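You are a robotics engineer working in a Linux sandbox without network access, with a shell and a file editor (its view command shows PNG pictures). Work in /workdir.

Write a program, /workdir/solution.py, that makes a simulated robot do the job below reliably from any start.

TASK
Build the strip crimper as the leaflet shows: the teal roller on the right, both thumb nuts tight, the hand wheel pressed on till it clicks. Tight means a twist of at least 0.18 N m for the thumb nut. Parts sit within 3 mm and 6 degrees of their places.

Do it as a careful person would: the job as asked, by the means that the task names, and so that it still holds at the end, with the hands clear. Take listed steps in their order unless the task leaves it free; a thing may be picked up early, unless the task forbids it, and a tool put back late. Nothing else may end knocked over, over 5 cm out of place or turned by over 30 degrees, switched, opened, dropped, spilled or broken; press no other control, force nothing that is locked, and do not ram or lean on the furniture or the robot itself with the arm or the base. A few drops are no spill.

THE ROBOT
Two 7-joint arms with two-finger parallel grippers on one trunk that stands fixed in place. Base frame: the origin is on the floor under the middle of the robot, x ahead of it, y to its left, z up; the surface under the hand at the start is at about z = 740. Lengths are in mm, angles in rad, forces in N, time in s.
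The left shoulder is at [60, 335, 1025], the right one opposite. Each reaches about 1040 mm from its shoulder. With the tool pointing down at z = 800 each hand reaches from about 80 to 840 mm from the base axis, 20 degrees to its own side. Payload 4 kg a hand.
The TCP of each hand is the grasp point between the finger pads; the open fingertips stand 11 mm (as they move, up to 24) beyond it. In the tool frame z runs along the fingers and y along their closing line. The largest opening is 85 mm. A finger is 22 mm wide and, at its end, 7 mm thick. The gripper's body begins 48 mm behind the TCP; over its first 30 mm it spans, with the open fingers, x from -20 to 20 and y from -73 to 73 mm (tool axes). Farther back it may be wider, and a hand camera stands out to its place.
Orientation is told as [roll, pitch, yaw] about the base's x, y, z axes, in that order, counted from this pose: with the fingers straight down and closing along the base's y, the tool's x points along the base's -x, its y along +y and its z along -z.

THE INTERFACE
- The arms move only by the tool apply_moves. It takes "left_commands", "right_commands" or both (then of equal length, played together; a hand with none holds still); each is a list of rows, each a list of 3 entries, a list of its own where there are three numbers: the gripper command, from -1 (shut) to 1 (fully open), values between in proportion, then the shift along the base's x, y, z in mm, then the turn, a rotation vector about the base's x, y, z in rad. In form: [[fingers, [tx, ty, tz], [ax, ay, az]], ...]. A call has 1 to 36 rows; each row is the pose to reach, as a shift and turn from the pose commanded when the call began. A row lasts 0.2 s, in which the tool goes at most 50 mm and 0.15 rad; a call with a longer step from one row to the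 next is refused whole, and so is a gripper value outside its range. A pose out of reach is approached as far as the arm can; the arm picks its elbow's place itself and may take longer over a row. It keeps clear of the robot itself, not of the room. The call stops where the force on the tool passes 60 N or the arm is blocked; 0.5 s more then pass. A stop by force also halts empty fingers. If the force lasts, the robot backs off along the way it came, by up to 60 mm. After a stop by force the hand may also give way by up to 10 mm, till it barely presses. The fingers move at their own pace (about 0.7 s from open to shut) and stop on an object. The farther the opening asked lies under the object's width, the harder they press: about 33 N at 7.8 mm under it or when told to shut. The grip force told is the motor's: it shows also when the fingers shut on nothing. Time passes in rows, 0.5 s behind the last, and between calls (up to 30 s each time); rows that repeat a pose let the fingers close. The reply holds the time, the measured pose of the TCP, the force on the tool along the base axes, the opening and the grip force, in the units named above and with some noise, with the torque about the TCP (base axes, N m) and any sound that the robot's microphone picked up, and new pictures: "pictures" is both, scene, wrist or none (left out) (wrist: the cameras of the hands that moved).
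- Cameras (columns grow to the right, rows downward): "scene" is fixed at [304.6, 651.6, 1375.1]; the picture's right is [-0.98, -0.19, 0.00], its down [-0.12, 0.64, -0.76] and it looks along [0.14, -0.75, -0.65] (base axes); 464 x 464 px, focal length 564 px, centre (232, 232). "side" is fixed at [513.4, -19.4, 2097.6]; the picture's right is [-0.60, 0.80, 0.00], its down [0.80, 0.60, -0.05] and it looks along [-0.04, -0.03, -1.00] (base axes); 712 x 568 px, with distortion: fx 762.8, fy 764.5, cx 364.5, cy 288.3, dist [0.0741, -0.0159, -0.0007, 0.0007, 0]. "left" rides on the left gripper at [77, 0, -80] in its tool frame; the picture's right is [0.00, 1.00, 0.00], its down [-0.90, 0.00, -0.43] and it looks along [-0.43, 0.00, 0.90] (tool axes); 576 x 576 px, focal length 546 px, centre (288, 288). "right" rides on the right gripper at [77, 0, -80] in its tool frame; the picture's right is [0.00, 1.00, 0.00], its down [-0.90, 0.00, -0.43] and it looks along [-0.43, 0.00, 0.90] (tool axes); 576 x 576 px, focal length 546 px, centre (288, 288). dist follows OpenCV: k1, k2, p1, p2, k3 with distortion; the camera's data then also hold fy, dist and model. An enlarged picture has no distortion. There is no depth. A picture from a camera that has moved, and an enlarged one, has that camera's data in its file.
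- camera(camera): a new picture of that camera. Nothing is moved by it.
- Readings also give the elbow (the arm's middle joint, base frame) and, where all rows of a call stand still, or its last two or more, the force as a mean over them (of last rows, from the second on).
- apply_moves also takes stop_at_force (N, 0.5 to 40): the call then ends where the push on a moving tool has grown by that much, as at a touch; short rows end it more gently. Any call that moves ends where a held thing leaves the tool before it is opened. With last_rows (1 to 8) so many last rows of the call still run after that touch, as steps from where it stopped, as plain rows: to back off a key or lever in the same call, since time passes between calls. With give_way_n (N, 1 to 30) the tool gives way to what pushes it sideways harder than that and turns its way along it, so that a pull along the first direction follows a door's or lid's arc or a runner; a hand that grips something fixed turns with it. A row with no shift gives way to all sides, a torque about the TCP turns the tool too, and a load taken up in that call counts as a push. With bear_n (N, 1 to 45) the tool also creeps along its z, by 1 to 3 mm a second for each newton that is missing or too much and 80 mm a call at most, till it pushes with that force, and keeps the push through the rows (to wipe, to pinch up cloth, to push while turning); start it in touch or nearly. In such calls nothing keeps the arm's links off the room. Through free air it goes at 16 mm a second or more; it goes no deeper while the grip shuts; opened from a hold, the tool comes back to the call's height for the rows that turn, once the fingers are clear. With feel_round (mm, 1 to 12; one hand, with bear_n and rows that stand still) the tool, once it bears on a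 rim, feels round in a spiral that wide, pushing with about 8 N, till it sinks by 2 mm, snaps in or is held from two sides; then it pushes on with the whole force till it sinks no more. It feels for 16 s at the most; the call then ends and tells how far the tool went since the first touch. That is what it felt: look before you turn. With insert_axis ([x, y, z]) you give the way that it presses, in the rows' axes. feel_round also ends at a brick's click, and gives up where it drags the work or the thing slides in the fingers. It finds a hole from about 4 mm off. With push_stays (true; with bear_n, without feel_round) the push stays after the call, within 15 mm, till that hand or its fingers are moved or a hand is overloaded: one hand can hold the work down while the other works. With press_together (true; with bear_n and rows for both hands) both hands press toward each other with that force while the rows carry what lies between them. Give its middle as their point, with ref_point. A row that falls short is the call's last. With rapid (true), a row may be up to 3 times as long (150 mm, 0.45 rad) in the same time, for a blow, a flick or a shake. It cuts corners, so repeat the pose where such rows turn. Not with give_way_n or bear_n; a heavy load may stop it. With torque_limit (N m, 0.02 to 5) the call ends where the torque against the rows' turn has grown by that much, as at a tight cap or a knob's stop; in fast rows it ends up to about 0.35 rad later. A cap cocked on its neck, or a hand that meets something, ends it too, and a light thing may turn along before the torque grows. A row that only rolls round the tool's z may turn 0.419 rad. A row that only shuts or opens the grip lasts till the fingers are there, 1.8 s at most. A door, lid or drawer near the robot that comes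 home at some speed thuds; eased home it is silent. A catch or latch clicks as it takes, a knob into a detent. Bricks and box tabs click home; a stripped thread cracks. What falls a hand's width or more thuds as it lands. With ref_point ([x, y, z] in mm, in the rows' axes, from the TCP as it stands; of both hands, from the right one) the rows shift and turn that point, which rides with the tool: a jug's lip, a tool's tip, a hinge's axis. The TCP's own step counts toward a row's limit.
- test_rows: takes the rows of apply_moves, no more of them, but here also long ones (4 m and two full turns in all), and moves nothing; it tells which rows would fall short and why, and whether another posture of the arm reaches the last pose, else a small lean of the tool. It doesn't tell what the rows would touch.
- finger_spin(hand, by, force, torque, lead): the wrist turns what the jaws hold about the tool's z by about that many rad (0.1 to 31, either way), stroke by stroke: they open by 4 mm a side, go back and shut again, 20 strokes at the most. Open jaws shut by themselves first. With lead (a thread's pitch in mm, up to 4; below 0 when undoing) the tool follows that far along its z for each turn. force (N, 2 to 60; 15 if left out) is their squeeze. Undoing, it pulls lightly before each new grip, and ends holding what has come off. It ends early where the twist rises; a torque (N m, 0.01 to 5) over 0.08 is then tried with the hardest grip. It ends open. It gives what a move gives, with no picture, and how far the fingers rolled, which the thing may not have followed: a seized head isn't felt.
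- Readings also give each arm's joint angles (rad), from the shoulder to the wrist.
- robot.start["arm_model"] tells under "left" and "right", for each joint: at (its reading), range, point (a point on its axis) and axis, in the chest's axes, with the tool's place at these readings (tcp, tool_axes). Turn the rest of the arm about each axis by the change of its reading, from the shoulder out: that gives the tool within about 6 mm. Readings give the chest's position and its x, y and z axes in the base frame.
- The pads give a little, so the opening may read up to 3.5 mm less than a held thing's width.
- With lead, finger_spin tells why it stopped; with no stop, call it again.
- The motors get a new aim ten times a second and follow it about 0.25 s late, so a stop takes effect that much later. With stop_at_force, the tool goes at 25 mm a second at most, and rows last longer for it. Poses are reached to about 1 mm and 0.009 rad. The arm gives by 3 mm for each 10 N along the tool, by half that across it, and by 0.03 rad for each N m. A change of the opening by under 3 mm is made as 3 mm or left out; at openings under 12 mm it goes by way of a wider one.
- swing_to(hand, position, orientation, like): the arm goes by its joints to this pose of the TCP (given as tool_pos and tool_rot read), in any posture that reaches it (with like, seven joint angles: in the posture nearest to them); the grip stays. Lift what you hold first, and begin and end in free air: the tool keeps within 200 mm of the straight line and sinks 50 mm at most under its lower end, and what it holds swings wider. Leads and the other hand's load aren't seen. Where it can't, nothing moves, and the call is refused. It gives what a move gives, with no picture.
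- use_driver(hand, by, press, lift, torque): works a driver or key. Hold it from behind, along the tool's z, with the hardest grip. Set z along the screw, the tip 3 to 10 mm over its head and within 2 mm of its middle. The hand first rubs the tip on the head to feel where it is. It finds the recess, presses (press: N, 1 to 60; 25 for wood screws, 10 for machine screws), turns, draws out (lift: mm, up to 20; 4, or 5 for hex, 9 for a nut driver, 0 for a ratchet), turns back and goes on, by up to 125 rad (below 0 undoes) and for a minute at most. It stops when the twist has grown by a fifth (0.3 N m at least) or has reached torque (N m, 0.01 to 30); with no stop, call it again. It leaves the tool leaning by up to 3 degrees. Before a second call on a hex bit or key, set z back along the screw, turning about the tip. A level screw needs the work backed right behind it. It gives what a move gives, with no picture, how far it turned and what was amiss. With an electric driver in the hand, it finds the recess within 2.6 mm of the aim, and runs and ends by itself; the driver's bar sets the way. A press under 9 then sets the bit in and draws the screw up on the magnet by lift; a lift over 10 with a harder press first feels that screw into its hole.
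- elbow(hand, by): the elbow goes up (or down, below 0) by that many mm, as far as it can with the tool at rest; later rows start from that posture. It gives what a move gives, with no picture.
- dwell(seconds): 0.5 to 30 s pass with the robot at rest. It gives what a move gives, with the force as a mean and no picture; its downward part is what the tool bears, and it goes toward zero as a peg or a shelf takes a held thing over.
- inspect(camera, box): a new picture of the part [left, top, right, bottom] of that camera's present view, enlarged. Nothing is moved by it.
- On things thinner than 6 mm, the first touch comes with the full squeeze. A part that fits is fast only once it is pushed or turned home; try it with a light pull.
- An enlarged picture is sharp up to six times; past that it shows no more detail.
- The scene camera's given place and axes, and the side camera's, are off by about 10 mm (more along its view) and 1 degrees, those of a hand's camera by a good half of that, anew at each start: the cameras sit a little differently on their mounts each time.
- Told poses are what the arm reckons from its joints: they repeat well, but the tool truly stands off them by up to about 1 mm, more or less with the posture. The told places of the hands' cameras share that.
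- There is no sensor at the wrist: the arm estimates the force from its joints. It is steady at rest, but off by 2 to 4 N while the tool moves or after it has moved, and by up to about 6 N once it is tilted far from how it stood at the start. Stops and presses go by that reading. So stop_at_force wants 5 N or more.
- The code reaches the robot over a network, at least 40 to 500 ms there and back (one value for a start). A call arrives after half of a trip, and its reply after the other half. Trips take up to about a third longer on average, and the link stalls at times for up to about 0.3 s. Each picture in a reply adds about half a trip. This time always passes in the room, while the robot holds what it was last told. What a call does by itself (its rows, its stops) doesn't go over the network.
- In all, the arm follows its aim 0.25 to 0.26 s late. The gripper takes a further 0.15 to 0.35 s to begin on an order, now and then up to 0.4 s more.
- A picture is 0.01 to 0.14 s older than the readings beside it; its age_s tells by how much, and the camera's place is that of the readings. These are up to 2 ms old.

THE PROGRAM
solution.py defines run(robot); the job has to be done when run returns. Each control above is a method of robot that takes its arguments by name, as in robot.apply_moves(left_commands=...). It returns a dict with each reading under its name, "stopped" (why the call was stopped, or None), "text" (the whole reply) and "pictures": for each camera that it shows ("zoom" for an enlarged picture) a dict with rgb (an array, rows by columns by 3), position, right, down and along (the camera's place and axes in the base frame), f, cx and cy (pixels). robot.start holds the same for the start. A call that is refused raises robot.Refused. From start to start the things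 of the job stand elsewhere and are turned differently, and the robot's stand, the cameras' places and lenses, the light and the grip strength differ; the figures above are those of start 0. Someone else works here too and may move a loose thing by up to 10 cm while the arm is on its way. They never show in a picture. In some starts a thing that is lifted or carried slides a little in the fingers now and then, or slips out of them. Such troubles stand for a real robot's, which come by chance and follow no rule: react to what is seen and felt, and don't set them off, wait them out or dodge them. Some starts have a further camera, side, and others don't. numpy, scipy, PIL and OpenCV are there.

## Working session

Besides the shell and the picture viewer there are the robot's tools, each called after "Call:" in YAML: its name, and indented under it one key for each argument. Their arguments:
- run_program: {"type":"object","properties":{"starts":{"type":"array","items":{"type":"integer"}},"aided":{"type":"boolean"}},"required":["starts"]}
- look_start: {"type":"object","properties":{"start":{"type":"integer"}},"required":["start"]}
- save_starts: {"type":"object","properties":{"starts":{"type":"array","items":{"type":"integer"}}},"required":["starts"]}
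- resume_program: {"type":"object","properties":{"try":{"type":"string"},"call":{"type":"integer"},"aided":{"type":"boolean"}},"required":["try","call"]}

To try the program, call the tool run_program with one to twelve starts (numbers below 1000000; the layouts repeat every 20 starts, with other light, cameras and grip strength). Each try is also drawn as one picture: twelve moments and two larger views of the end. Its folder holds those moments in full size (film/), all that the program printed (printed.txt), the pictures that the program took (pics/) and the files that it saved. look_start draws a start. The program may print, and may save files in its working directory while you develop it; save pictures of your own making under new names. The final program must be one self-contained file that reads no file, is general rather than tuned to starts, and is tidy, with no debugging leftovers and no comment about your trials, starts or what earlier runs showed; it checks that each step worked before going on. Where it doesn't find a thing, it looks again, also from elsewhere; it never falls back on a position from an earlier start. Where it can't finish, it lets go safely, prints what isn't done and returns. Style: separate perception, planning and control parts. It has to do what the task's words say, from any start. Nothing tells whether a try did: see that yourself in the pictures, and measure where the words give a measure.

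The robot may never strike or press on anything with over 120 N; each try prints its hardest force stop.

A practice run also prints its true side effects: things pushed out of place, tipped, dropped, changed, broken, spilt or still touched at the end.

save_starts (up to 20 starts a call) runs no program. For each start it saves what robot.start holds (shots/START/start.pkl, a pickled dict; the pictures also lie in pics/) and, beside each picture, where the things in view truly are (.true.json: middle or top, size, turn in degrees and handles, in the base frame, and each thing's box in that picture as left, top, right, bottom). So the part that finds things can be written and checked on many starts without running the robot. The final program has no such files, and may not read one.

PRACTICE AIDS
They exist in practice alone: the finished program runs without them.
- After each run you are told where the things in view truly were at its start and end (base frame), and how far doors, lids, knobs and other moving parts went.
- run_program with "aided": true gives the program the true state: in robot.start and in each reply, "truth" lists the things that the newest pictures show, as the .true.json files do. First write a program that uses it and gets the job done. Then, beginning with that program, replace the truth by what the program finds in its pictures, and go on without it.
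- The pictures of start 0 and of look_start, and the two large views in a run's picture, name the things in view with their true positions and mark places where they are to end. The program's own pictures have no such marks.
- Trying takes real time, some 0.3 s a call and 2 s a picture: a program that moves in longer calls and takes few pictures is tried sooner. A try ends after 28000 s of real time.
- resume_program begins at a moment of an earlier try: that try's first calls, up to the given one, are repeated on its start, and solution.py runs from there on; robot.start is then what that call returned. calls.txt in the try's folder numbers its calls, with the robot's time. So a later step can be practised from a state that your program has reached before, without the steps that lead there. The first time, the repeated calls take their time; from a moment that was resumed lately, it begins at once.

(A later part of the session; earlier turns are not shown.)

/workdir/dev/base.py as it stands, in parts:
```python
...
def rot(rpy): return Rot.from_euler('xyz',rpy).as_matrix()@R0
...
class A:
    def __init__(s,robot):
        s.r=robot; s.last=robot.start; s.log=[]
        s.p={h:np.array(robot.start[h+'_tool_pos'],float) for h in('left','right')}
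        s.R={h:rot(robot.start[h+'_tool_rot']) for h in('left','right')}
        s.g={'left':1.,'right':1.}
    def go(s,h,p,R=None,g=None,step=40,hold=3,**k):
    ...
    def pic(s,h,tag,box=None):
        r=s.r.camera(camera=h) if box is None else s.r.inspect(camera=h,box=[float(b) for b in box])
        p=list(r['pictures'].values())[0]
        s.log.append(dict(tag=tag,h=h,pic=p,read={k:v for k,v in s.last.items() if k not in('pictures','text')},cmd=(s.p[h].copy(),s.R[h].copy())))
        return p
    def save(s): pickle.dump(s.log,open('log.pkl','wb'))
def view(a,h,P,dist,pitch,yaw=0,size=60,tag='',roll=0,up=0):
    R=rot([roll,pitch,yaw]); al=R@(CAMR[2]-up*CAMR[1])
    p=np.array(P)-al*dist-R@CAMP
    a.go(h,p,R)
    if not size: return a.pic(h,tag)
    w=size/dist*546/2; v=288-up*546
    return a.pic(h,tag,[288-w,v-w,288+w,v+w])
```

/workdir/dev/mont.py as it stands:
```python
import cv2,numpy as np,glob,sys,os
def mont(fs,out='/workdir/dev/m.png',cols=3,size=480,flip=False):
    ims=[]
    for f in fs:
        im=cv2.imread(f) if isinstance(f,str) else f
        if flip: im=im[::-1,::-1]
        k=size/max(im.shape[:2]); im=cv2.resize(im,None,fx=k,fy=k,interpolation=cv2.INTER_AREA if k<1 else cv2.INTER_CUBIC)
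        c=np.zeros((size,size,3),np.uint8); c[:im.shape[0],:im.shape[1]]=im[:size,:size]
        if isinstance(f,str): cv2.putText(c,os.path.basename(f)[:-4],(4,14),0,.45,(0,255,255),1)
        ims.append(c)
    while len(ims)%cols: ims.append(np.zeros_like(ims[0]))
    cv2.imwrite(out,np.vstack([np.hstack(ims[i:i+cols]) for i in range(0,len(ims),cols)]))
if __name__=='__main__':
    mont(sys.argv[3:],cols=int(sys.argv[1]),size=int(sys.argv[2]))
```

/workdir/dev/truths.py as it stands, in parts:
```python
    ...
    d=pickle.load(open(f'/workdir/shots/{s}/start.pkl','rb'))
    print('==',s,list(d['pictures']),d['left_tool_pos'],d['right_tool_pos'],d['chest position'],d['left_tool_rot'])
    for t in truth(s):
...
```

View /workdir/dev/m.png

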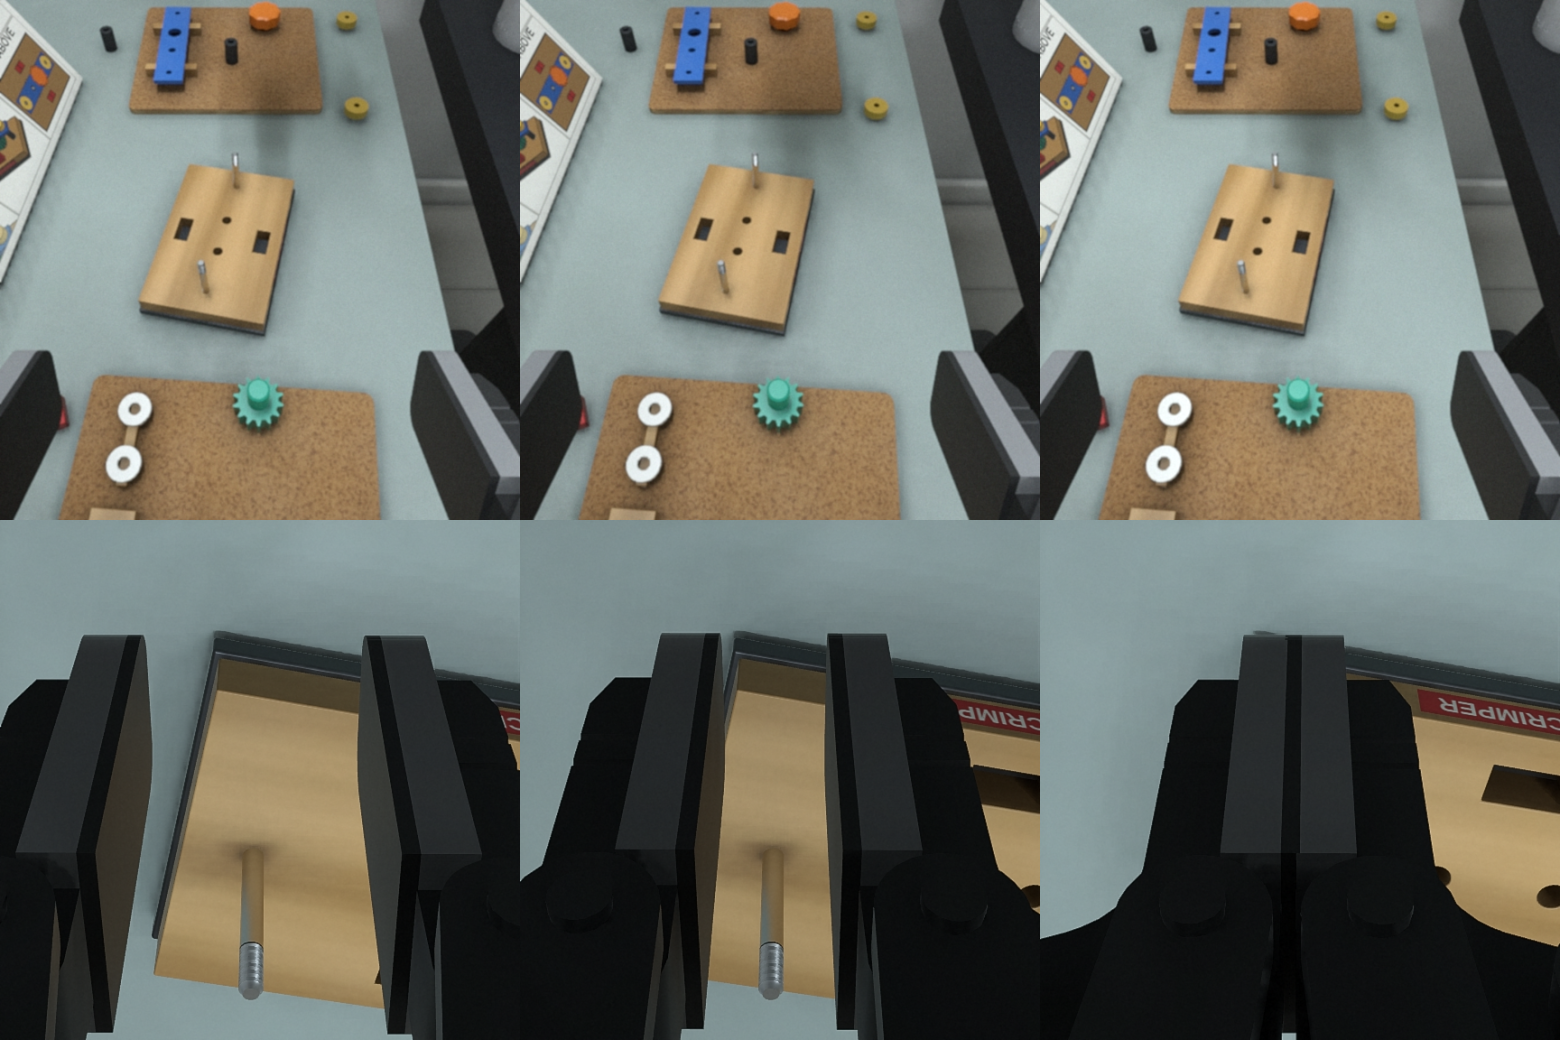

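```bash
mkdir -p /workdir/src; cd /workdir; cat > src/a_geometry.py <<'E'
"""Builds the strip crimper with a two-armed robot.

Parts are found by colour in the hand cameras' pictures and measured by fitting
edge models to enlarged views. Lengths are in mm, angles in rad, forces in N.
"""
import cv2
import numpy as np
from scipy.spatial.transform import Rotation

# =============================================================================
# Geometry
# =============================================================================

X, Y, Z = np.eye(3)


def unit(v):
    v = np.asarray(v, float)
    return v / (np.linalg.norm(v, axis=-1, keepdims=True) + 1e-12)


def turn(vector):
    return Rotation.from_rotvec(vector).as_matrix()


def turn_vector(matrix):
    return Rotation.from_matrix(matrix).as_rotvec()


def frame(place=(0, 0, 0), axes=np.eye(3)):
    pose = np.eye(4)
    pose[:3, :3], pose[:3, 3] = axes, place
    return pose


def inverse(pose):
    return frame(-pose[:3, :3].T @ pose[:3, 3], pose[:3, :3].T)


def carry(pose, points):
    return np.asarray(points, float) @ pose[:3, :3].T + pose[:3, 3]


def shifted(pose, by):
    return frame(pose[:3, 3] + by, pose[:3, :3])


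def turned(pose, vector, about=None):
    about = pose[:3, 3] if about is None else about
    rotation = turn(vector)
    return frame(about + rotation @ (pose[:3, 3] - about), rotation @ pose[:3, :3])


def angle_between(a, b):
    return float(np.arccos(np.clip(unit(a) @ unit(b), -1, 1)))


def turn_onto(a, b):
    """The shortest turn that takes direction a to direction b."""
    axis = np.cross(a, b)
    if np.linalg.norm(axis) < 1e-9:
        axis = np.cross(a, X if abs(unit(a)[0]) < 0.9 else Y)
    return unit(axis) * angle_between(a, b)


def heading(direction):
    return float(np.arctan2(direction[1], direction[0]))


def wrap(angle, period=2 * np.pi):
    return (angle + period / 2) % period - period / 2


class Shape:
    """A rigid model: sample points on its edges, and triangles that hide things."""

    def __init__(self):
        self.points, self.tangents = np.zeros((0, 3)), np.zeros((0, 3))
        self.normals, self.sharp = np.zeros((0, 2, 3)), np.zeros(0, bool)
        self.triangles = np.zeros((0, 3, 3))

    def add_edges(self, starts, ends, normals, sharp, spacing):
        counts = np.maximum(1, np.round(np.linalg.norm(ends - starts, axis=1) / spacing)).astype(int)
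        index = np.repeat(np.arange(len(counts)), counts)
        share = np.concatenate([(np.arange(n) + 0.5) / n for n in counts])[:, None]
        self.points = np.vstack([self.points, starts[index] + share * (ends - starts)[index]])
        self.tangents = np.vstack([self.tangents, unit(ends - starts)[index]])
        self.normals = np.vstack([self.normals, normals[index]])
        self.sharp = np.concatenate([self.sharp, sharp[index]])

    def loft(self, rings, spacing=1.5, crease=0.45):
        """Adds a solid through anticlockwise rings, given from the bottom outward and up."""
        rings = np.asarray(rings, float)
        a, d = rings[:-1], rings[1:]
        b, c = np.roll(a, -1, 1), np.roll(d, -1, 1)
        faces = unit(np.cross(c - a, d - b))
        triangles = np.concatenate([np.stack([a, b, c], 2), np.stack([a, c, d], 2)]).reshape(-1, 3, 3)
        area = np.linalg.norm(np.cross(*(triangles[:, 1:] - triangles[:, :1]).transpose(1, 0, 2)), axis=1)
        self.triangles = np.vstack([self.triangles, triangles[area > 1e-6]])
        for starts, ends, one, other in ((a, b, np.roll(faces, 1, 0), faces), (a, d, np.roll(faces, 1, 1), faces)):
            starts, ends, one, other = (v.reshape(-1, 3) for v in (starts, ends, one, other))
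            bend = (one * other).sum(1)
            real = (np.linalg.norm(ends - starts, axis=1) > 1e-6) & (bend < 0.9999)
            self.add_edges(starts[real], ends[real], np.stack([one, other], 1)[real],
                           bend[real] < np.cos(crease), spacing)
        return self

    def lathe(self, profile, centre=(0, 0), sides=36, **options):
        """Adds a turned solid from (radius, z) pairs; a radius may be an outline."""
        circle = round_outline(np.ones(sides))
        rings = []
        for radius, z in profile:
            outline = radius * circle if np.isscalar(radius) else radius
            rings.append(np.c_[outline + centre, np.full(len(outline), z)])
        return self.loft(rings, **options)

    def box(self, size, bottom, top, centre=(0, 0), **options):
        outline = rectangle(*size)
        return self.lathe([(0 * outline, bottom), (outline, bottom), (outline, top), (0 * outline, top)],
                          centre, **options)

    def mark(self, outline, z, facing=1, spacing=1.0):
        """Adds the rim of an opening in a level face."""
        starts = np.c_[outline, np.full(len(outline), z)]
        self.add_edges(starts, np.roll(starts, -1, 0), np.tile(facing * Z, (len(starts), 2, 1)),
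                       np.ones(len(starts), bool), spacing)
        return self

    def visible_edges(self, pose, eye, screens=()):
        """Indices of the edge points seen from eye; screens are triangles in the base frame."""
        local_eye = carry(inverse(pose), eye)
        front = np.einsum('nkj,nj->nk', self.normals, local_eye - self.points) > 0
        drawn = np.flatnonzero((self.sharp & front.any(1)) | (front[:, 0] != front[:, 1]))
        lifted = self.points[drawn] + 0.08 * unit(self.normals[drawn].sum(1))
        seen = ~hidden(lifted, local_eye, self.triangles)
        for triangles in screens:
            seen &= ~hidden(carry(pose, lifted), eye, triangles)
        return drawn[seen]


def round_outline(radii, angles=None):
    angles = np.arange(len(radii)) * 2 * np.pi / len(radii) if angles is None else angles
    return np.c_[radii * np.cos(angles), radii * np.sin(angles)]


def circle(radius, centre=(0, 0), sides=32):
    return round_outline(np.full(sides, float(radius))) + centre


def rectangle(length, width, centre=(0, 0)):
    return np.array([[1, -1], [1, 1], [-1, 1], [-1, -1]]) * (length / 2, width / 2) + centre


def hidden(points, eye, triangles):
    """Which points lie behind any of the triangles as seen from eye."""
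    if not len(triangles) or not len(points):
        return np.zeros(len(points), bool)
    a, b, c = (triangles - eye).transpose(1, 0, 2)
    volume = (np.cross(a, b) * c).sum(1)
    facing = volume < -1e-9
    rays = (points - eye).astype(np.float32)
    shares = [rays @ (np.cross(p, q)[facing] / volume[facing, None]).T.astype(np.float32)
              for p, q in ((a, b), (b, c), (c, a))]
    return ((shares[0] >= 0) & (shares[1] >= 0) & (shares[2] >= 0) & (sum(shares) > 1.0005)).any(1)
E
cat > src/c_fitting.py <<'E'
# =============================================================================
# Perception: pictures and edge fitting
# =============================================================================

CAMERA_MOUNT = frame((77, 0, -80), np.array([Y, unit([-0.9029, 0, -0.4298]), unit([-0.4298, 0, 0.9029])]).T)


class Picture:
    """A hand camera's picture; `mount_error` is shared with the hand and refined by calibration."""

    def __init__(self, data, mount_error):
        axes = Rotation.from_matrix(np.array([data['right'], data['down'], data['along']]).T).as_matrix()
        self.told = frame(data['position'], axes)
        self.tool = self.told @ inverse(CAMERA_MOUNT)
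        self.mount_error = mount_error
        self.rgb = np.asarray(data['rgb'])
        self.focal, self.centre = float(data['f']), np.array([data['cx'], data['cy']]) - 0.5
        self.lab = cv2.cvtColor(self.rgb.astype(np.float32) / 255, cv2.COLOR_RGB2Lab)
        self.screens = []
        self.blurs = {}

    @property
    def pose(self):
        return self.told @ self.mount_error

    @property
    def eye(self):
        return self.pose[:3, 3]

    def project(self, points):
        local = carry(inverse(self.pose), points)
        return self.centre + self.focal * local[..., :2] / np.maximum(local[..., 2:], 1.0)

    def ray(self, pixels):
        flat = (np.asarray(pixels, float) - self.centre) / self.focal
        return np.concatenate([flat, np.ones_like(flat[..., :1])], -1) @ self.pose[:3, :3].T

    def on_level(self, pixels, z):
        ray = self.ray(pixels)
        return self.eye + ray * (z - self.eye[2]) / np.minimum(ray[..., 2:], -1e-3)

    def scale(self, point):
        """Pixels per mm at that point."""
        return self.focal / max(carry(inverse(self.pose), point)[2], 1.0)

    def contains(self, pixels, margin=2):
        return ((pixels > margin) & (pixels < np.array(self.rgb.shape[1::-1]) - 1 - margin)).all(-1)

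    def sample(self, pixels, blur):
        blur = round(2 ** (round(2 * np.log2(blur)) / 2), 2)
        if blur not in self.blurs:
            self.blurs[blur] = cv2.GaussianBlur(self.lab, (0, 0), blur)
        grid = pixels.reshape(len(pixels), -1, 2).astype(np.float32)
        colours = cv2.remap(self.blurs[blur], grid, None, cv2.INTER_LINEAR, borderMode=cv2.BORDER_REPLICATE)
        return colours.reshape(pixels.shape[:-1] + (3,))


class EdgeMatch:
    """A shape's visible edge points, each paired with the best picture edge within `reach` mm."""

    STEPS = 8

    def __init__(self, picture, shape, pose, reach, screens=()):
        self.picture = picture
        index = shape.visible_edges(pose, picture.eye, [*picture.screens, *screens])
        points = carry(pose, shape.points[index])
        pixels = picture.project(points)
        along = picture.project(points + 0.1 * shape.tangents[index] @ pose[:3, :3].T) - pixels
        self.scale = picture.scale(pose[:3, 3])
        usable = picture.contains(pixels) & (np.linalg.norm(along, axis=1) > 0.02 * self.scale)
        self.index, pixels, along = index[usable], pixels[usable], unit(along[usable])
        self.local = shape.points[self.index]
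        self.across = along[:, ::-1] * (1, -1)
        self.step = max(0.4, reach * self.scale / self.STEPS)
        self.offsets, self.weights = np.zeros(len(pixels)), np.zeros(len(pixels))
        if len(pixels):
            self.search(pixels, along)
        self.targets = pixels + self.offsets[:, None] * self.across

    def search(self, pixels, along):
        steps = np.arange(-self.STEPS - 2, self.STEPS + 3)
        blur = max(0.8, 0.6 * self.step)
        stride = max(1.2, 1.2 * self.step)
        grid = (pixels[:, None, None] + self.step * steps[None, :, None, None] * self.across[:, None, None]
                + stride * np.array([-1, 0, 1])[None, None, :, None] * along[:, None, None])
        colours = self.picture.sample(grid, blur)
        to_contrast = 2.5 * np.hypot(blur, 1.0)
        slope = (colours[:, 2:] - colours[:, :-2]).mean(2) / (2 * self.step)
        drift = (colours[:, 1:-1, 2] - colours[:, 1:-1, 0]) / (2 * stride)
        strength = to_contrast * np.linalg.norm(slope, axis=2)
        askew = to_contrast * np.linalg.norm(drift, axis=2)[:, 1:-1]
        before, here, after = strength[:, :-2], strength[:, 1:-1], strength[:, 2:]
        clear = np.maximum(here - 1.5 * askew - 1.0, 0) * ((here >= before) & (here > after))
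        merit = clear / (clear + 8.0)
        best = (merit * np.exp(-(steps[2:-2] / (0.8 * self.STEPS)) ** 2)).argmax(1)
        pick = np.arange(len(pixels)), best
        bend = np.minimum(before[pick] - 2 * here[pick] + after[pick], -1e-6)
        self.offsets = self.step * (steps[2:-2][best] + np.clip(0.5 * (before[pick] - after[pick]) / bend, -1, 1))
        self.weights = merit[pick]

    def equations(self, pose, spread):
        """Misfits in mm, their weights, and their gradients by each point's place."""
        points = carry(pose, self.local)
        camera = self.picture.pose
        local = carry(inverse(camera), points)
        misfit = ((self.picture.project(points) - self.targets) * self.across).sum(1) / self.scale
        gradient = np.c_[self.across, -(self.across * local[:, :2]).sum(1) / local[:, 2]]
        gradient = gradient * (self.picture.focal / self.scale / local[:, 2:]) @ camera[:3, :3].T
        spread = max(spread, 0.5 / self.scale)
        return points, misfit, self.weights / (1 + (misfit / spread) ** 2) ** 2 / spread ** 2, gradient

    def support(self, tolerance):
        """For each point, how well a picture edge within the tolerance backs it (0 to 1)."""
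        tolerance = max(tolerance * self.scale, 1.0)
        return np.minimum(1.0, 1.6 * self.weights) * np.exp(-(self.offsets / tolerance) ** 2)


def motion_jacobian(points, gradient, pose):
    """Gradients by a shift and turn of `pose`, in its own axes, that takes the points along."""
    axes = pose[:3, :3]
    return np.c_[gradient @ axes, np.cross(points - pose[:3, 3], gradient) @ axes]


def deviation(pose, reference):
    change = inverse(reference) @ pose
    return np.r_[change[:3, 3], turn_vector(change[:3, :3])]


def fit_pose(pictures, shape, start, doubt, reaches, screens=(), prior=None):
    """Fits a shape's pose; doubt holds the prior's six standard deviations in the prior's own axes."""
    pose, prior = start.copy(), start if prior is None else prior
    stiffness = np.diag(1 / np.asarray(doubt, float) ** 2)
    for reach in reaches:
        matches = [EdgeMatch(picture, shape, pose, reach, screens) for picture in pictures]
        for spread in (0.8 * reach, 0.5 * reach, 0.3 * reach):
            normal, side = stiffness.copy(), -stiffness @ deviation(pose, prior)
            axes = frame(pose[:3, 3], prior[:3, :3])
            for match in matches:
                points, misfit, weights, gradient = match.equations(pose, spread)
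                jacobian = motion_jacobian(points, gradient, axes)
                normal += jacobian.T @ (jacobian * weights[:, None])
                side -= jacobian.T @ (misfit * weights)
            step = np.linalg.solve(normal, side)
            pose = shifted(turned(pose, prior[:3, :3] @ step[3:]), prior[:3, :3] @ step[:3])
    return pose


def edge_score(pictures, shape, pose, tolerance=0.3, screens=()):
    """The share of the shape's visible edges that the pictures confirm."""
    support = np.concatenate([EdgeMatch(picture, shape, pose, 2 * tolerance, screens).support(tolerance)
                              for picture in pictures])
    return float(support.sum() / (len(support) + 5))
E
cat > dev/lib.py <<'E'
import glob,pickle,sys,os,json
_g=globals()
for _f in sorted(glob.glob('/workdir/src/*.py')):
    exec(compile(open(_f).read(),_f,'exec'),_g)
sys.path.insert(0,'/workdir/dev')
from mont import mont
np.set_printoptions(precision=3,suppress=True,linewidth=200)
def draw(pic,items,k=1,screens=()):
    im=cv2.resize(pic.rgb[:,:,::-1].copy(),None,fx=k,fy=k,interpolation=cv2.INTER_CUBIC)
    for shape,pose in items:
        idx=shape.visible_edges(pose,pic.eye,[*pic.screens,*screens])
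        for u in (pic.project(carry(pose,shape.points[idx]))+.5)*k-.5:
            if abs(u).max()<1e4: cv2.circle(im,tuple(int(round(v*16)) for v in u),12,(255,0,255),-1,cv2.LINE_AA,4)
    return im
def loadpic(f,fix):
    d=json.load(open(f[:-4]+'.json')); d['rgb']=cv2.imread(f)[:,:,::-1].copy(); return Picture(d,fix)
E
cat > dev/fitbase.py <<'E'
from lib import *
from scipy.optimize import least_squares
L=pickle.load(open('/workdir/runs/004_start0/log.pkl','rb'))
def mk(d):
    s=Shape()
    s.mark(rectangle(d[0],d[1]),0,spacing=4)
    for k in(-1,1):
        s.mark(circle(d[3],(k*d[2],0),24),0,spacing=10)
        s.mark(rectangle(d[5],d[6],(0,k*d[4])),0,spacing=1.55)
    return s
d0=np.array([156,106,17,4.4,36,24.8,12.8])
out={}
for h in('left','right'):
    fix=np.eye(4)
    pics=[Picture(l['pic'],fix) for l in L if l['h']==h and l['tag'].startswith('base')]
    B=frame((446,4,764),turn(Z*np.radians(-102)))
    s=mk(d0)
    # per view fits, then joint
    Ps=[fit_pose([p],s,B,[10,10,5,.01,.01,.1],[12,8,5,3,2,1,.6]) for p in pics]
    print([round(edge_score([p],s,P,.5),2) for p,P in zip(pics,Ps)])
    x=np.r_[np.zeros(12),d0]
    for it in range(4):
        M=[EdgeMatch(p,s,P,[1.5,1,.6,.5][it]) for p,P in zip(pics,Ps)]
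        def res(x):
            fix[:]=frame(x[:3],turn(x[3:6]/100)); P=B@frame(x[6:9],turn(x[9:12]/100)); s2=mk(x[12:])
            r=[]
            for m in M:
                r.append(((m.picture.project(carry(P,s2.points[m.index]))-m.targets)*m.across).sum(1)/m.scale*np.sqrt(m.weights))
            return np.concatenate(r)
        o=least_squares(res,x,loss='cauchy',f_scale=.15); x=o.x; r=res(x)
        s=mk(x[12:]); P=B@frame(x[6:9],turn(x[9:12]/100)); Ps=[P]*len(pics)
        print(h,x,np.median(abs(r)))
    for p in pics:
        Q=fit_pose([p],s,P,[10,10,5,.0001,.0001,.1],[1,.6,.4]); print('  ',deviation(Q,P)*[1,1,1,1e3,1e3,1e3],round(edge_score([p],s,Q,.2),2))
    out[h]=fix.copy(); out[h+'B']=P
pickle.dump(out,open('/workdir/dev/fix0.pkl','wb'))
mont([draw(p,[(s,P)],2) for p in (pics[2],pics[7])],cols=2,size=800)
E
cd dev; time python3 fitbase.py
```

```text
[0.81, 0.83, 0.9, 0.93, 0.84, 0.85, 0.88, 0.89, 0.93, 0.85, 0.92, 0.89, 0.91, 0.88, 0.91, 0.89, 0.93]Traceback (most recent call last):
  File "/workdir/dev/fitbase.py", line 30, in <module>
    o=least_squares(res,x,loss='cauchy',f_scale=.15); x=o.x; r=res(x)
    return func(*args, **kwargs)
    result = trf(vector_fun.fun, vector_fun.jac, x0, f0, J0, lb, ub, ftol, xtol,
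                 gtol, max_nfev, x_scale, loss_function, tr_solver,
                 tr_options.copy(), verbose, callback=callback_wrapped)
    return trf_no_bounds(
        fun, jac, x0, f0, J0, ftol, xtol, gtol, max_nfev, x_scale,
        loss_function, tr_solver, tr_options, verbose, callback=callback)
    f_new = fun(x_new)
    self._update_fun()
    ~~~~~~~~~~~~~~~~^^
    self.f = self.fun_wrapped(xp_copy(self.x))
             ~~~~~~~~~~~~~~~~^^^^^^^^^^^^^^^^^
    return np.atleast_1d(self.fun(x))
                         ~~~~~~~~^^^
    return self.f(x, *self.args, **self.kwargs)
           ~~~~~~^^^^^^^^^^^^^^^^^^^^^^^^^^^^^^
  File "/workdir/dev/fitbase.py", line 28, in res
    r.append(((m.picture.project(carry(P,s2.points[m.index]))-m.targets)*m.across).sum(1)/m.scale*np.sqrt(m.weights))
                                         ~~~~~~~~~^^^^^^^^^
IndexError: index 266 is out of bounds for axis 0 with size 266

real	0m4.364s
user	0m1.776s
sys	0m2.774s
```

```bash
cd /workdir/dev; export OMP_NUM_THREADS=1 OPENBLAS_NUM_THREADS=1; python3 - <<'E'
s=open('fitbase.py').read()
s=s.replace("def mk(d):","def sub(o,n): return np.vstack([np.linspace(o[i],o[(i+1)%4],n[i%2],endpoint=False) for i in range(4)])\ndef mk(d):")
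s=s.replace("rectangle(d[0],d[1]),0,spacing=4","sub(rectangle(d[0],d[1]),(26,39)),0,spacing=40").replace("rectangle(d[5],d[6],(0,k*d[4])),0,spacing=1.55","sub(rectangle(d[5],d[6],(0,k*d[4])),(8,16)),0,spacing=40")
open('fitbase.py','w').write(s)
s=open('lib.py').read()
open('lib.py','w').write("import os; os.environ['OMP_NUM_THREADS']=os.environ['OPENBLAS_NUM_THREADS']='1'\n"+s)
E
time python3 fitbase.py
```

```text
[0.81, 0.83, 0.9, 0.93, 0.84, 0.85, 0.88, 0.89, 0.93, 0.85, 0.92, 0.89, 0.91, 0.88, 0.91, 0.89, 0.93]
left [  4.08    1.619  -2.028   0.13    1.182  -1.266   0.951  -0.553  -0.099  -0.007  -0.224   2.004 155.585 105.773  17.288   4.302  35.923  24.632  12.594] 0.09322712000007495
left [  4.079   1.612  -1.909   0.14    1.2    -1.367   0.953  -0.555  -0.105   0.01   -0.236   2.109 155.528 105.72   17.281   4.303  35.906  24.625  12.592] 0.09473274891553782
left [  4.082   1.613  -1.925   0.137   1.182  -1.276   0.953  -0.553  -0.11   -0.014  -0.237   2.012 155.538 105.729  17.279   4.302  35.909  24.625  12.588] 0.0944402762023113
left [  4.075   1.631  -1.992   0.14    1.191  -1.302   0.953  -0.556  -0.106  -0.009  -0.236   2.042 155.571 105.75   17.287   4.307  35.919  24.634  12.591] 0.09420343662640479
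   [-0.032  0.074 -0.061 -0.001  0.     0.314] 0.87
   [-0.17  -0.158 -0.055 -0.004 -0.002  0.041] 0.85
   [-0.179 -0.035  0.006 -0.005 -0.006  0.151] 0.83
   [ 0.402  0.083  0.266 -0.002  0.007 -0.33 ] 0.93
   [-0.144  0.102 -0.22   0.001 -0.014  0.056] 0.87
   [-0.045  0.03  -0.135  0.    -0.003 -0.604] 0.9
   [ 0.003 -0.015  0.192 -0.    -0.004  0.113] 0.79
   [-0.052  0.144 -0.195  0.002  0.002 -0.101] 0.92
   [ 0.009  0.188  0.092  0.003  0.005 -0.358] 0.82
   [ 0.073 -0.014 -0.045  0.001  0.004 -0.535] 0.89
   [-0.018  0.213 -0.168 -0.003 -0.003 -0.082] 0.91
   [-0.05  -0.066 -0.009  0.006  0.005 -0.414] 0.92
   [-0.05  -0.056  0.031  0.003  0.003  0.026] 0.82
   [ 0.147 -0.042  0.006 -0.     0.004  0.31 ] 0.9
   [ 0.022 -0.087 -0.062  0.002  0.002  1.694] 0.75
   [ 0.233 -0.024  0.014  0.001  0.003 -0.023] 0.92
   [ 0.296 -0.014  0.344  0.002  0.004  0.023] 0.83
[0.28, 0.28, 0.16, 0.28, 0.27, 0.21, 0.21, 0.91, 0.92, 0.92, 0.9, 0.92, 0.91, 0.27, 0.2, 0.91, 0.92]
right [  7.275  -3.474   3.475  -1.848  -1.954   5.74   -3.158   3.122  -0.519   0.576  -0.155  -4.567 155.006 105.301  15.812   2.315  35.816  24.784  12.794] 0.08312300842070594
right [  7.339  -3.517   3.343  -1.875  -2.022   6.049  -3.171   3.132  -0.271   0.678  -0.2    -4.885 154.963 105.245  15.349   2.205  35.79   24.83   12.802] 0.0
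right [  7.353  -3.541   3.437  -1.872  -2.031   6.068  -3.14    3.131  -0.322   0.636  -0.133  -4.899 154.942 105.233  14.29    2.463  35.783  24.853  12.804] 0.0
right [  7.365  -3.548   3.586  -1.858  -2.038   6.07   -3.124   3.122  -0.359   0.671  -0.093  -4.902 154.869 105.176  14.183   2.599  35.763  24.861  12.796] 0.0
   [ 0.062  0.086  0.045 -0.002  0.    -0.483] 0.28
   [-0.094  0.116 -0.292 -0.005  0.001 -0.33 ] 0.26
   [-0.258  0.142 -0.644 -0.     0.    -3.573] 0.16
   [ 0.08  -0.031  0.451  0.    -0.    -2.043] 0.2
   [-0.86  -0.264 -1.493 -0.002  0.     2.388] 0.18
   [-1.453 -0.602  1.538  0.    -0.    -9.439] 0.06
   [-1.03  -1.188  3.251  0.    -0.    -7.645] 0.07
   [-0.202 -0.076 -0.081  0.001  0.002  0.104] 0.51
   [-0.164 -0.07   0.112  0.003  0.005  0.668] 0.48
   [-0.295  0.01  -0.049  0.001 -0.     0.437] 0.48
   [ 0.555 -0.315  2.881 -0.002 -0.    -0.84 ] 0.49
   [ 0.074 -0.852 -0.084  0.002 -0.004 -1.169] 0.19
   [-0.102 -0.848  0.394  0.002 -0.    -0.969] 0.15
   [-0.293  0.096 -0.48  -0.    -0.    -0.055] 0.03
   [ 1.241 -0.777  0.065 -0.     0.    -8.891] 0.05
   [ 0.121  0.104 -0.143  0.001  0.002 -0.121] 0.51
   [-0.061  0.037  0.004  0.003  0.004  0.064] 0.47
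real	0m14.167s
user	0m9.917s
sys	0m4.312s
```

View /workdir/dev/m.png

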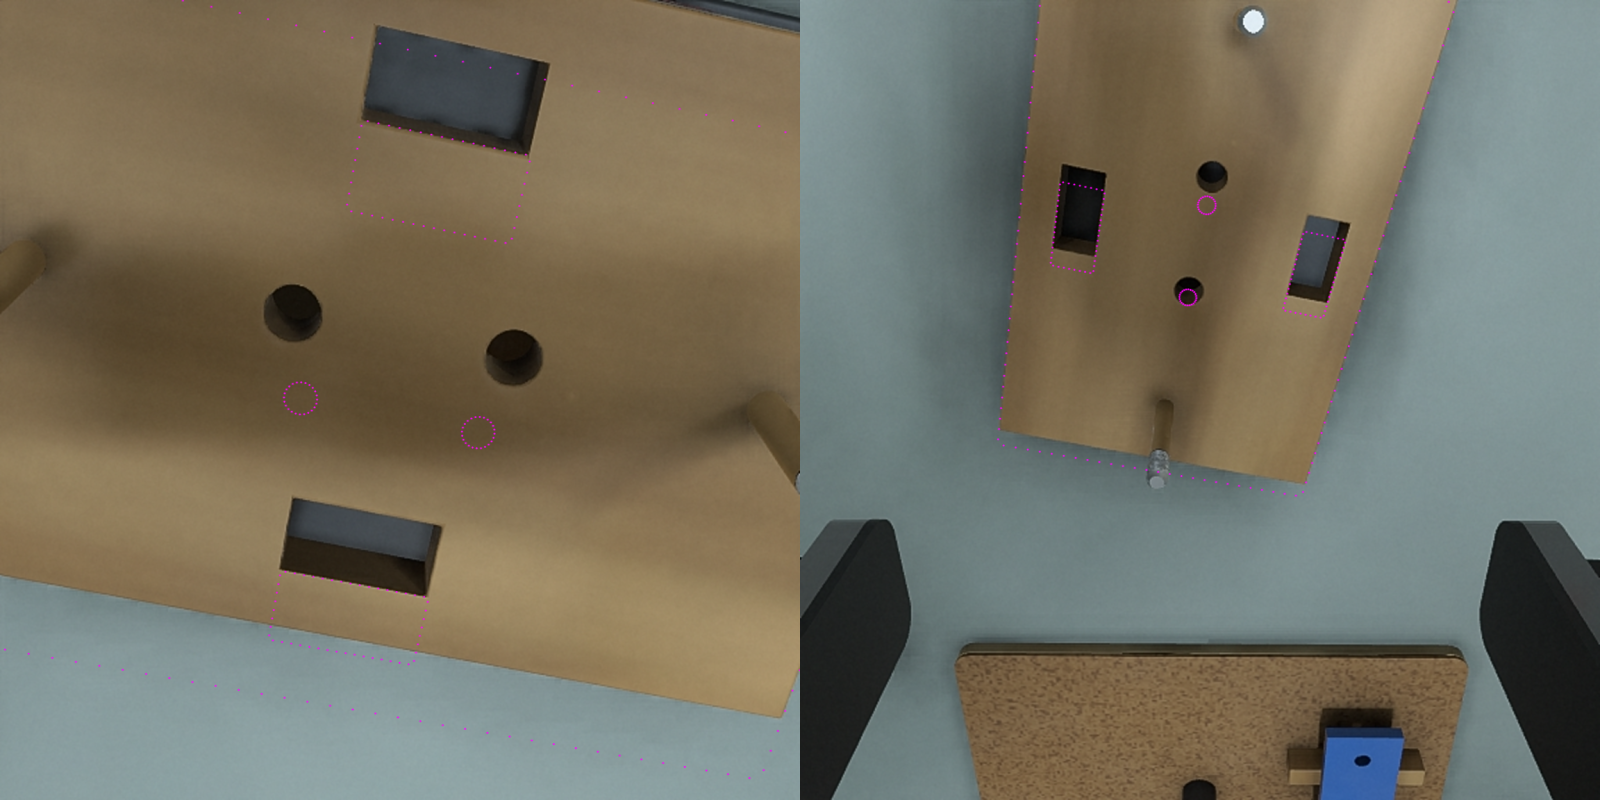

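```bash
cd /workdir; cat dev/base.py > solution.py; cat >> solution.py <<'E'
def run(robot):
    a=A(robot)
    B=np.array([446,4,764.])
    rng=np.random.default_rng(0)
    for h,o,sg in(('left','right',1),('right','left',-1)):
        a.go(o,[420,-sg*380,1000],rot([0,0,0]))
        a.go(h,[440,0,950],rot([0,0,0]))
        for yaw in (0,1.57,3.0):
          for off,z,pitch in (((0,0),900,0),((0,70),960,0),((0,-70),960,0),((60,0),1000,0),((-80,0),960,0),((30,0),900,.45)):
            if yaw==3 and off[0]>0: continue
            R=rot([0,pitch,sg*yaw]); p=B+rot([0,0,sg*yaw])@np.r_[-off[0],off[1],0]; p[2]=z
            a.go(h,p,R,hold=4); a.pic(h,'base')
        a.go(h,[440,0,950],rot([0,0,0]))
        # small steps
        if h=='right':
          for d in ([.2,0,0],[.2,0,0],[.2,0,0],[-.3,0,0],[0,.3,0],[0,-.3,0],[0,-.3,0],[0,0,-.3],[0,0,-5],[0,0,-5],[0,0,-10],[0,0,-10],[0,0,-10]):
            r=a.go(h,a.p[h]+d,hold=2); p=a.pic(h,'step',[200,100,400,300])
    a.go('left',[420,380,1000],rot([0,0,0]))
    a.go('right',[400,-250,950],rot([0,0,0]))
    for P,s,yaw in (([303,-181,746],50,-1.57),([405,-338,759],60,-1.57),([445,-265,761],50,-1.57)):
        view(a,'right',P,330,-0.75,yaw,size=s,tag='side')
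        view(a,'right',P,250,0.3,yaw,size=s,tag='side')
    a.go('right',[420,-120,950],rot([0,0,0]))
    a.go('left',[420,200,1000],rot([0,0,-0.0]))
    a.go('left',[420,200,1000],rot([0,0,1.57]))
    a.go('left',[420,250,1000],rot([0,0,0]))
    a.go('right',[420,-200,950],rot([0,0,0]))
    robot.inspect(camera='scene',box=[100,0,364,264])
    a.save()
E
```

```text
(no output)
```

Call:
run_program:
  starts: [0]

```text
start 0: the program ran to its end; ended at 188 s after 116 calls; force stops 0; side effects: none; picture: runs/005_start0/film.png
truly, at the start (base frame, mm): crimper base middle [446.0, 4.0, 775.0], turned -102.0 degrees; axle pin middle [515.0, 289.0, 772.0], turned -94.0 degrees; thick washer middle [508.0, 195.0, 758.0], turned -94.0 degrees; spacer middle [599.0, -300.0, 753.0], turned 151.0 degrees; slotted strip guide middle [375.0, 289.0, 767.0], turned -94.0 degrees; axle pin middle [512.0, 244.0, 772.0], turned -94.0 degrees; thick washer middle [506.0, 157.0, 758.0], turned -94.0 degrees; spacer middle [445.0, -265.0, 761.0], turned -90.0 degrees; slotted strip guide middle [580.0, 161.0, 746.0], turned -69.0 degrees; short fluted roller middle [565.0, 265.0, 756.0], turned -71.0 degrees; necked fluted roller middle [414.0, 154.0, 771.0], turned -12.0 degrees; top plate middle [515.0, -280.0, 762.0], turned -90.0 degrees; thumb nut middle [303.0, -181.0, 746.0], turned -80.0 degrees; thumb nut middle [297.0, -350.0, 746.0], turned 167.0 degrees; hand wheel middle [405.0, -338.0, 759.0], turned -90.0 degrees; board of frame parts middle [450.0, -280.0, 750.0], turned -90.0 degrees
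truly, at the end (base frame, mm): crimper base middle [446.0, 4.0, 775.0], turned -102.0 degrees; axle pin middle [515.0, 289.0, 772.0], turned -94.0 degrees; thick washer middle [508.0, 195.0, 758.0], turned -94.0 degrees; spacer middle [599.0, -300.0, 753.0], turned 151.0 degrees; slotted strip guide middle [375.0, 289.0, 767.0], turned -94.0 degrees; axle pin middle [512.0, 244.0, 772.0], turned -94.0 degrees; thick washer middle [506.0, 157.0, 758.0], turned -94.0 degrees; spacer middle [445.0, -265.0, 761.0], turned -90.0 degrees; slotted strip guide middle [580.0, 161.0, 746.0], turned -69.0 degrees; short fluted roller middle [565.0, 265.0, 756.0], turned -71.0 degrees; necked fluted roller middle [414.0, 154.0, 771.0], turned -12.0 degrees; top plate middle [515.0, -280.0, 762.0], turned -90.0 degrees; thumb nut middle [303.0, -181.0, 746.0], turned -80.0 degrees; thumb nut middle [297.0, -350.0, 746.0], turned 167.0 degrees; hand wheel middle [405.0, -338.0, 759.0], turned -90.0 degrees; board of frame parts middle [450.0, -280.0, 750.0], turned -90.0 degrees
```

```bash
cd /workdir/dev; cat > fitbase2.py <<'E'
from lib import *
from base import rot
from scipy.optimize import least_squares
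L=pickle.load(open('/workdir/runs/005_start0/log.pkl','rb'))
L4=pickle.load(open('/workdir/runs/004_start0/log.pkl','rb'))
def sub(o,n): return np.vstack([np.linspace(o[i],o[(i+1)%4],n[i%2],endpoint=False) for i in range(4)])
def mk(d):
    s=Shape()
    s.mark(sub(rectangle(d[0],d[1]),(26,39)),0,spacing=40)
    for k in(-1,1):
        s.mark(circle(d[3],(k*d[2],0),24),0,spacing=10)
        s.mark(sub(rectangle(d[5],d[6],(0,k*d[4])),(8,16)),0,spacing=40)
    return s
d0=np.array([156,106,17.3,4.3,36,24.6,12.6])
out={}
for h in('left','right'):
    fix=np.eye(4)
    LL=[l for l in L+L4 if l['h']==h and l['tag'].startswith('base')]
    pics=[Picture(l['pic'],fix) for l in LL]
    B=frame((446,4,764),turn(Z*np.radians(-102)))
    s=mk(d0)
    Ps=[]
    for p in pics:
        c=[fit_pose([p],s,shifted(B,[dx,dy,0]),[10,10,5,.01,.01,.1],[8,5,3,2,1,.6]) for dx,dy in((0,0),(-10,0),(10,0),(0,10),(0,-10))]
        Ps.append(max(c,key=lambda P:edge_score([p],s,P,.5)))
    M=[EdgeMatch(p,s,P,.7) for p,P in zip(pics,Ps)]
    told=[p.told.copy() for p in pics]
    print('world rot cam vs tool',np.mean([turn_vector(p.tool[:3,:3]@rot(l['read'][h+'_tool_rot']).T) for p,l in zip(pics,LL)],0)*1e3)
    D=np.array([p.tool[:3,3]-l['read'][h+'_tool_pos'] for p,l in zip(pics,LL)]); print('pos',D.mean(0),D.std(0))
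    A=np.c_[np.ones(len(D)),np.array([p.tool[:3,3] for p in pics])-[446,4,900]]; co=np.linalg.lstsq(A,D,rcond=None)[0]; print(co[0],co[1:]*1e3,(D-A@co).std(0))
    for mode in (0,1):
        x=np.r_[np.zeros(15)]
        def res(x):
            fix[:]=frame(x[:3],turn(x[3:6]/100)); P=B@frame(x[6:9],turn(x[9:12]/100))
            r=[]
            for m,t in zip(M,told):
                m.picture.told=turned(t,x[12:15]/100*mode)
                r.append(((m.picture.project(carry(P,m.local))-m.targets)*m.across).sum(1)/m.scale*np.sqrt(m.weights))
            return np.concatenate(r)
        x=least_squares(res,x,loss='soft_l1').x
        o=least_squares(res,x,loss='cauchy',f_scale=.15); x=o.x; r=res(x)
        P=B@frame(x[6:9],turn(x[9:12]/100))
        print(h,mode,x,np.median(abs(r)))
        E=np.array([deviation(fit_pose([p],s,P,[10,10,5,.0001,.0001,.1],[1,.6,.4]),P)*[1,1,1,1e3,1e3,1e3] for p in pics]); print(E.std(0),abs(E).max(0))
        if mode==0: out[h]=fix.copy(); out[h+'B']=P
pickle.dump(out,open('/workdir/dev/fix0.pkl','wb'))
fix=np.eye(4)
for l in L:
    if l['tag']=='step':
        p=Picture(l['pic'],fix); print(l['cmd'][0], p.tool[:3,3]-l['cmd'][0], turn_vector(p.tool[:3,:3]@l['cmd'][1].T)*1e3)
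mont([l['pic']['rgb'][::-1,::-1,::-1] for l in L if l['tag']=='side'][::2]+[cv2.imread(sorted(glob.glob('/workdir/runs/005_start0/pics/*zoom.png'))[-1])],cols=4,size=420)
E
time python3 fitbase2.py
```

```text
world rot cam vs tool [-0.625  0.131  2.685]
pos [-0.608 -0.561  0.05 ] [0.219 0.227 0.187]
[-0.618 -0.553  0.094] [[-1.193 -1.17  -0.012]
 [-0.24  -0.586 -1.032]
 [ 0.452 -0.074 -1.289]] [0.215 0.223 0.179]
left 0 [ 4.375  1.328 -2.483 -0.022  0.851 -0.103  1.01  -0.555 -0.209 -0.01  -0.166  0.787  0.     0.     0.   ] 0.10378944585999451
[0.184 0.149 0.193 0.002 0.002 0.383] [0.434 0.519 0.567 0.004 0.007 1.056]
left 1 [ 4.194  1.412 -2.603 -0.004  1.074 -0.425  0.921 -0.41  -0.08   0.048 -0.141  0.767  0.02  -0.061 -0.397] 0.09478460125411725
[0.143 0.115 0.2   0.002 0.002 0.448] [0.375 0.292 0.553 0.004 0.006 1.113]
world rot cam vs tool [-1.024 -0.162  2.919]
pos [-0.444 -1.088  0.093] [0.244 0.259 0.166]
[-0.46  -1.073  0.115] [[-0.762  0.256 -0.568]
 [-0.437  0.712  0.51 ]
 [ 0.511 -0.378 -0.57 ]] [0.242 0.257 0.163]
right 0 [ 1.809  3.332  5.652 -1.991 -1.011  0.207  0.847 -0.735 -0.954  0.043 -0.056  0.878  0.     0.     0.   ] 0.12965157825675858
[0.171 0.21  0.307 0.002 0.003 0.526] [0.366 0.762 0.873 0.006 0.006 1.248]
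right 1 [ 1.479  3.192  5.551 -2.05  -0.705 -0.142  0.901 -1.262 -0.907 -0.146 -0.078  0.839  0.017  0.19  -0.456] 0.1151912818354222
[0.143 0.143 0.298 0.002 0.003 0.552] [0.41  0.342 0.931 0.005 0.008 1.343]
[440.2   0.  950. ] [-0.643 -0.283  0.452] [ 3.643 -1.969  0.339]
[440.4   0.  950. ] [-0.843 -0.287  0.452] [ 3.593 -1.969  0.339]
[440.6   0.  950. ] [-1.05  -0.279  0.445] [ 3.643 -1.879  0.389]
[440.3   0.  950. ] [-0.746 -0.283  0.449] [ 3.643 -1.924  0.339]
[440.3   0.3 950. ] [-0.75  -0.588  0.445] [ 3.614 -1.879  0.294]
[440.3   0.  950. ] [-0.75  -0.283  0.445] [ 3.593 -1.879  0.389]
[440.3  -0.3 950. ] [-0.439 -1.158  0.356] [ 3.971 -2.012  0.313]
[440.3  -0.3 949.7] [-0.45  -1.158  0.645] [ 3.971 -1.879  0.313]
[440.3  -0.3 944.7] [-0.546 -1.061  0.149] [ 3.9   -1.924  0.358]
[440.3  -0.3 939.7] [-0.339 -0.757  0.156] [ 3.9   -2.012  0.408]
[440.3  -0.3 929.7] [-1.152 -0.872  0.044] [ 3.826 -1.857  0.292]
[440.3  -0.3 919.7] [-0.757 -0.366  0.338] [ 3.805 -1.789  0.387]
[440.3  -0.3 909.7] [-0.853 -0.949  0.342] [ 4.016 -1.834  0.385]
real	0m20.563s
user	0m14.178s
sys	0m6.436s
```

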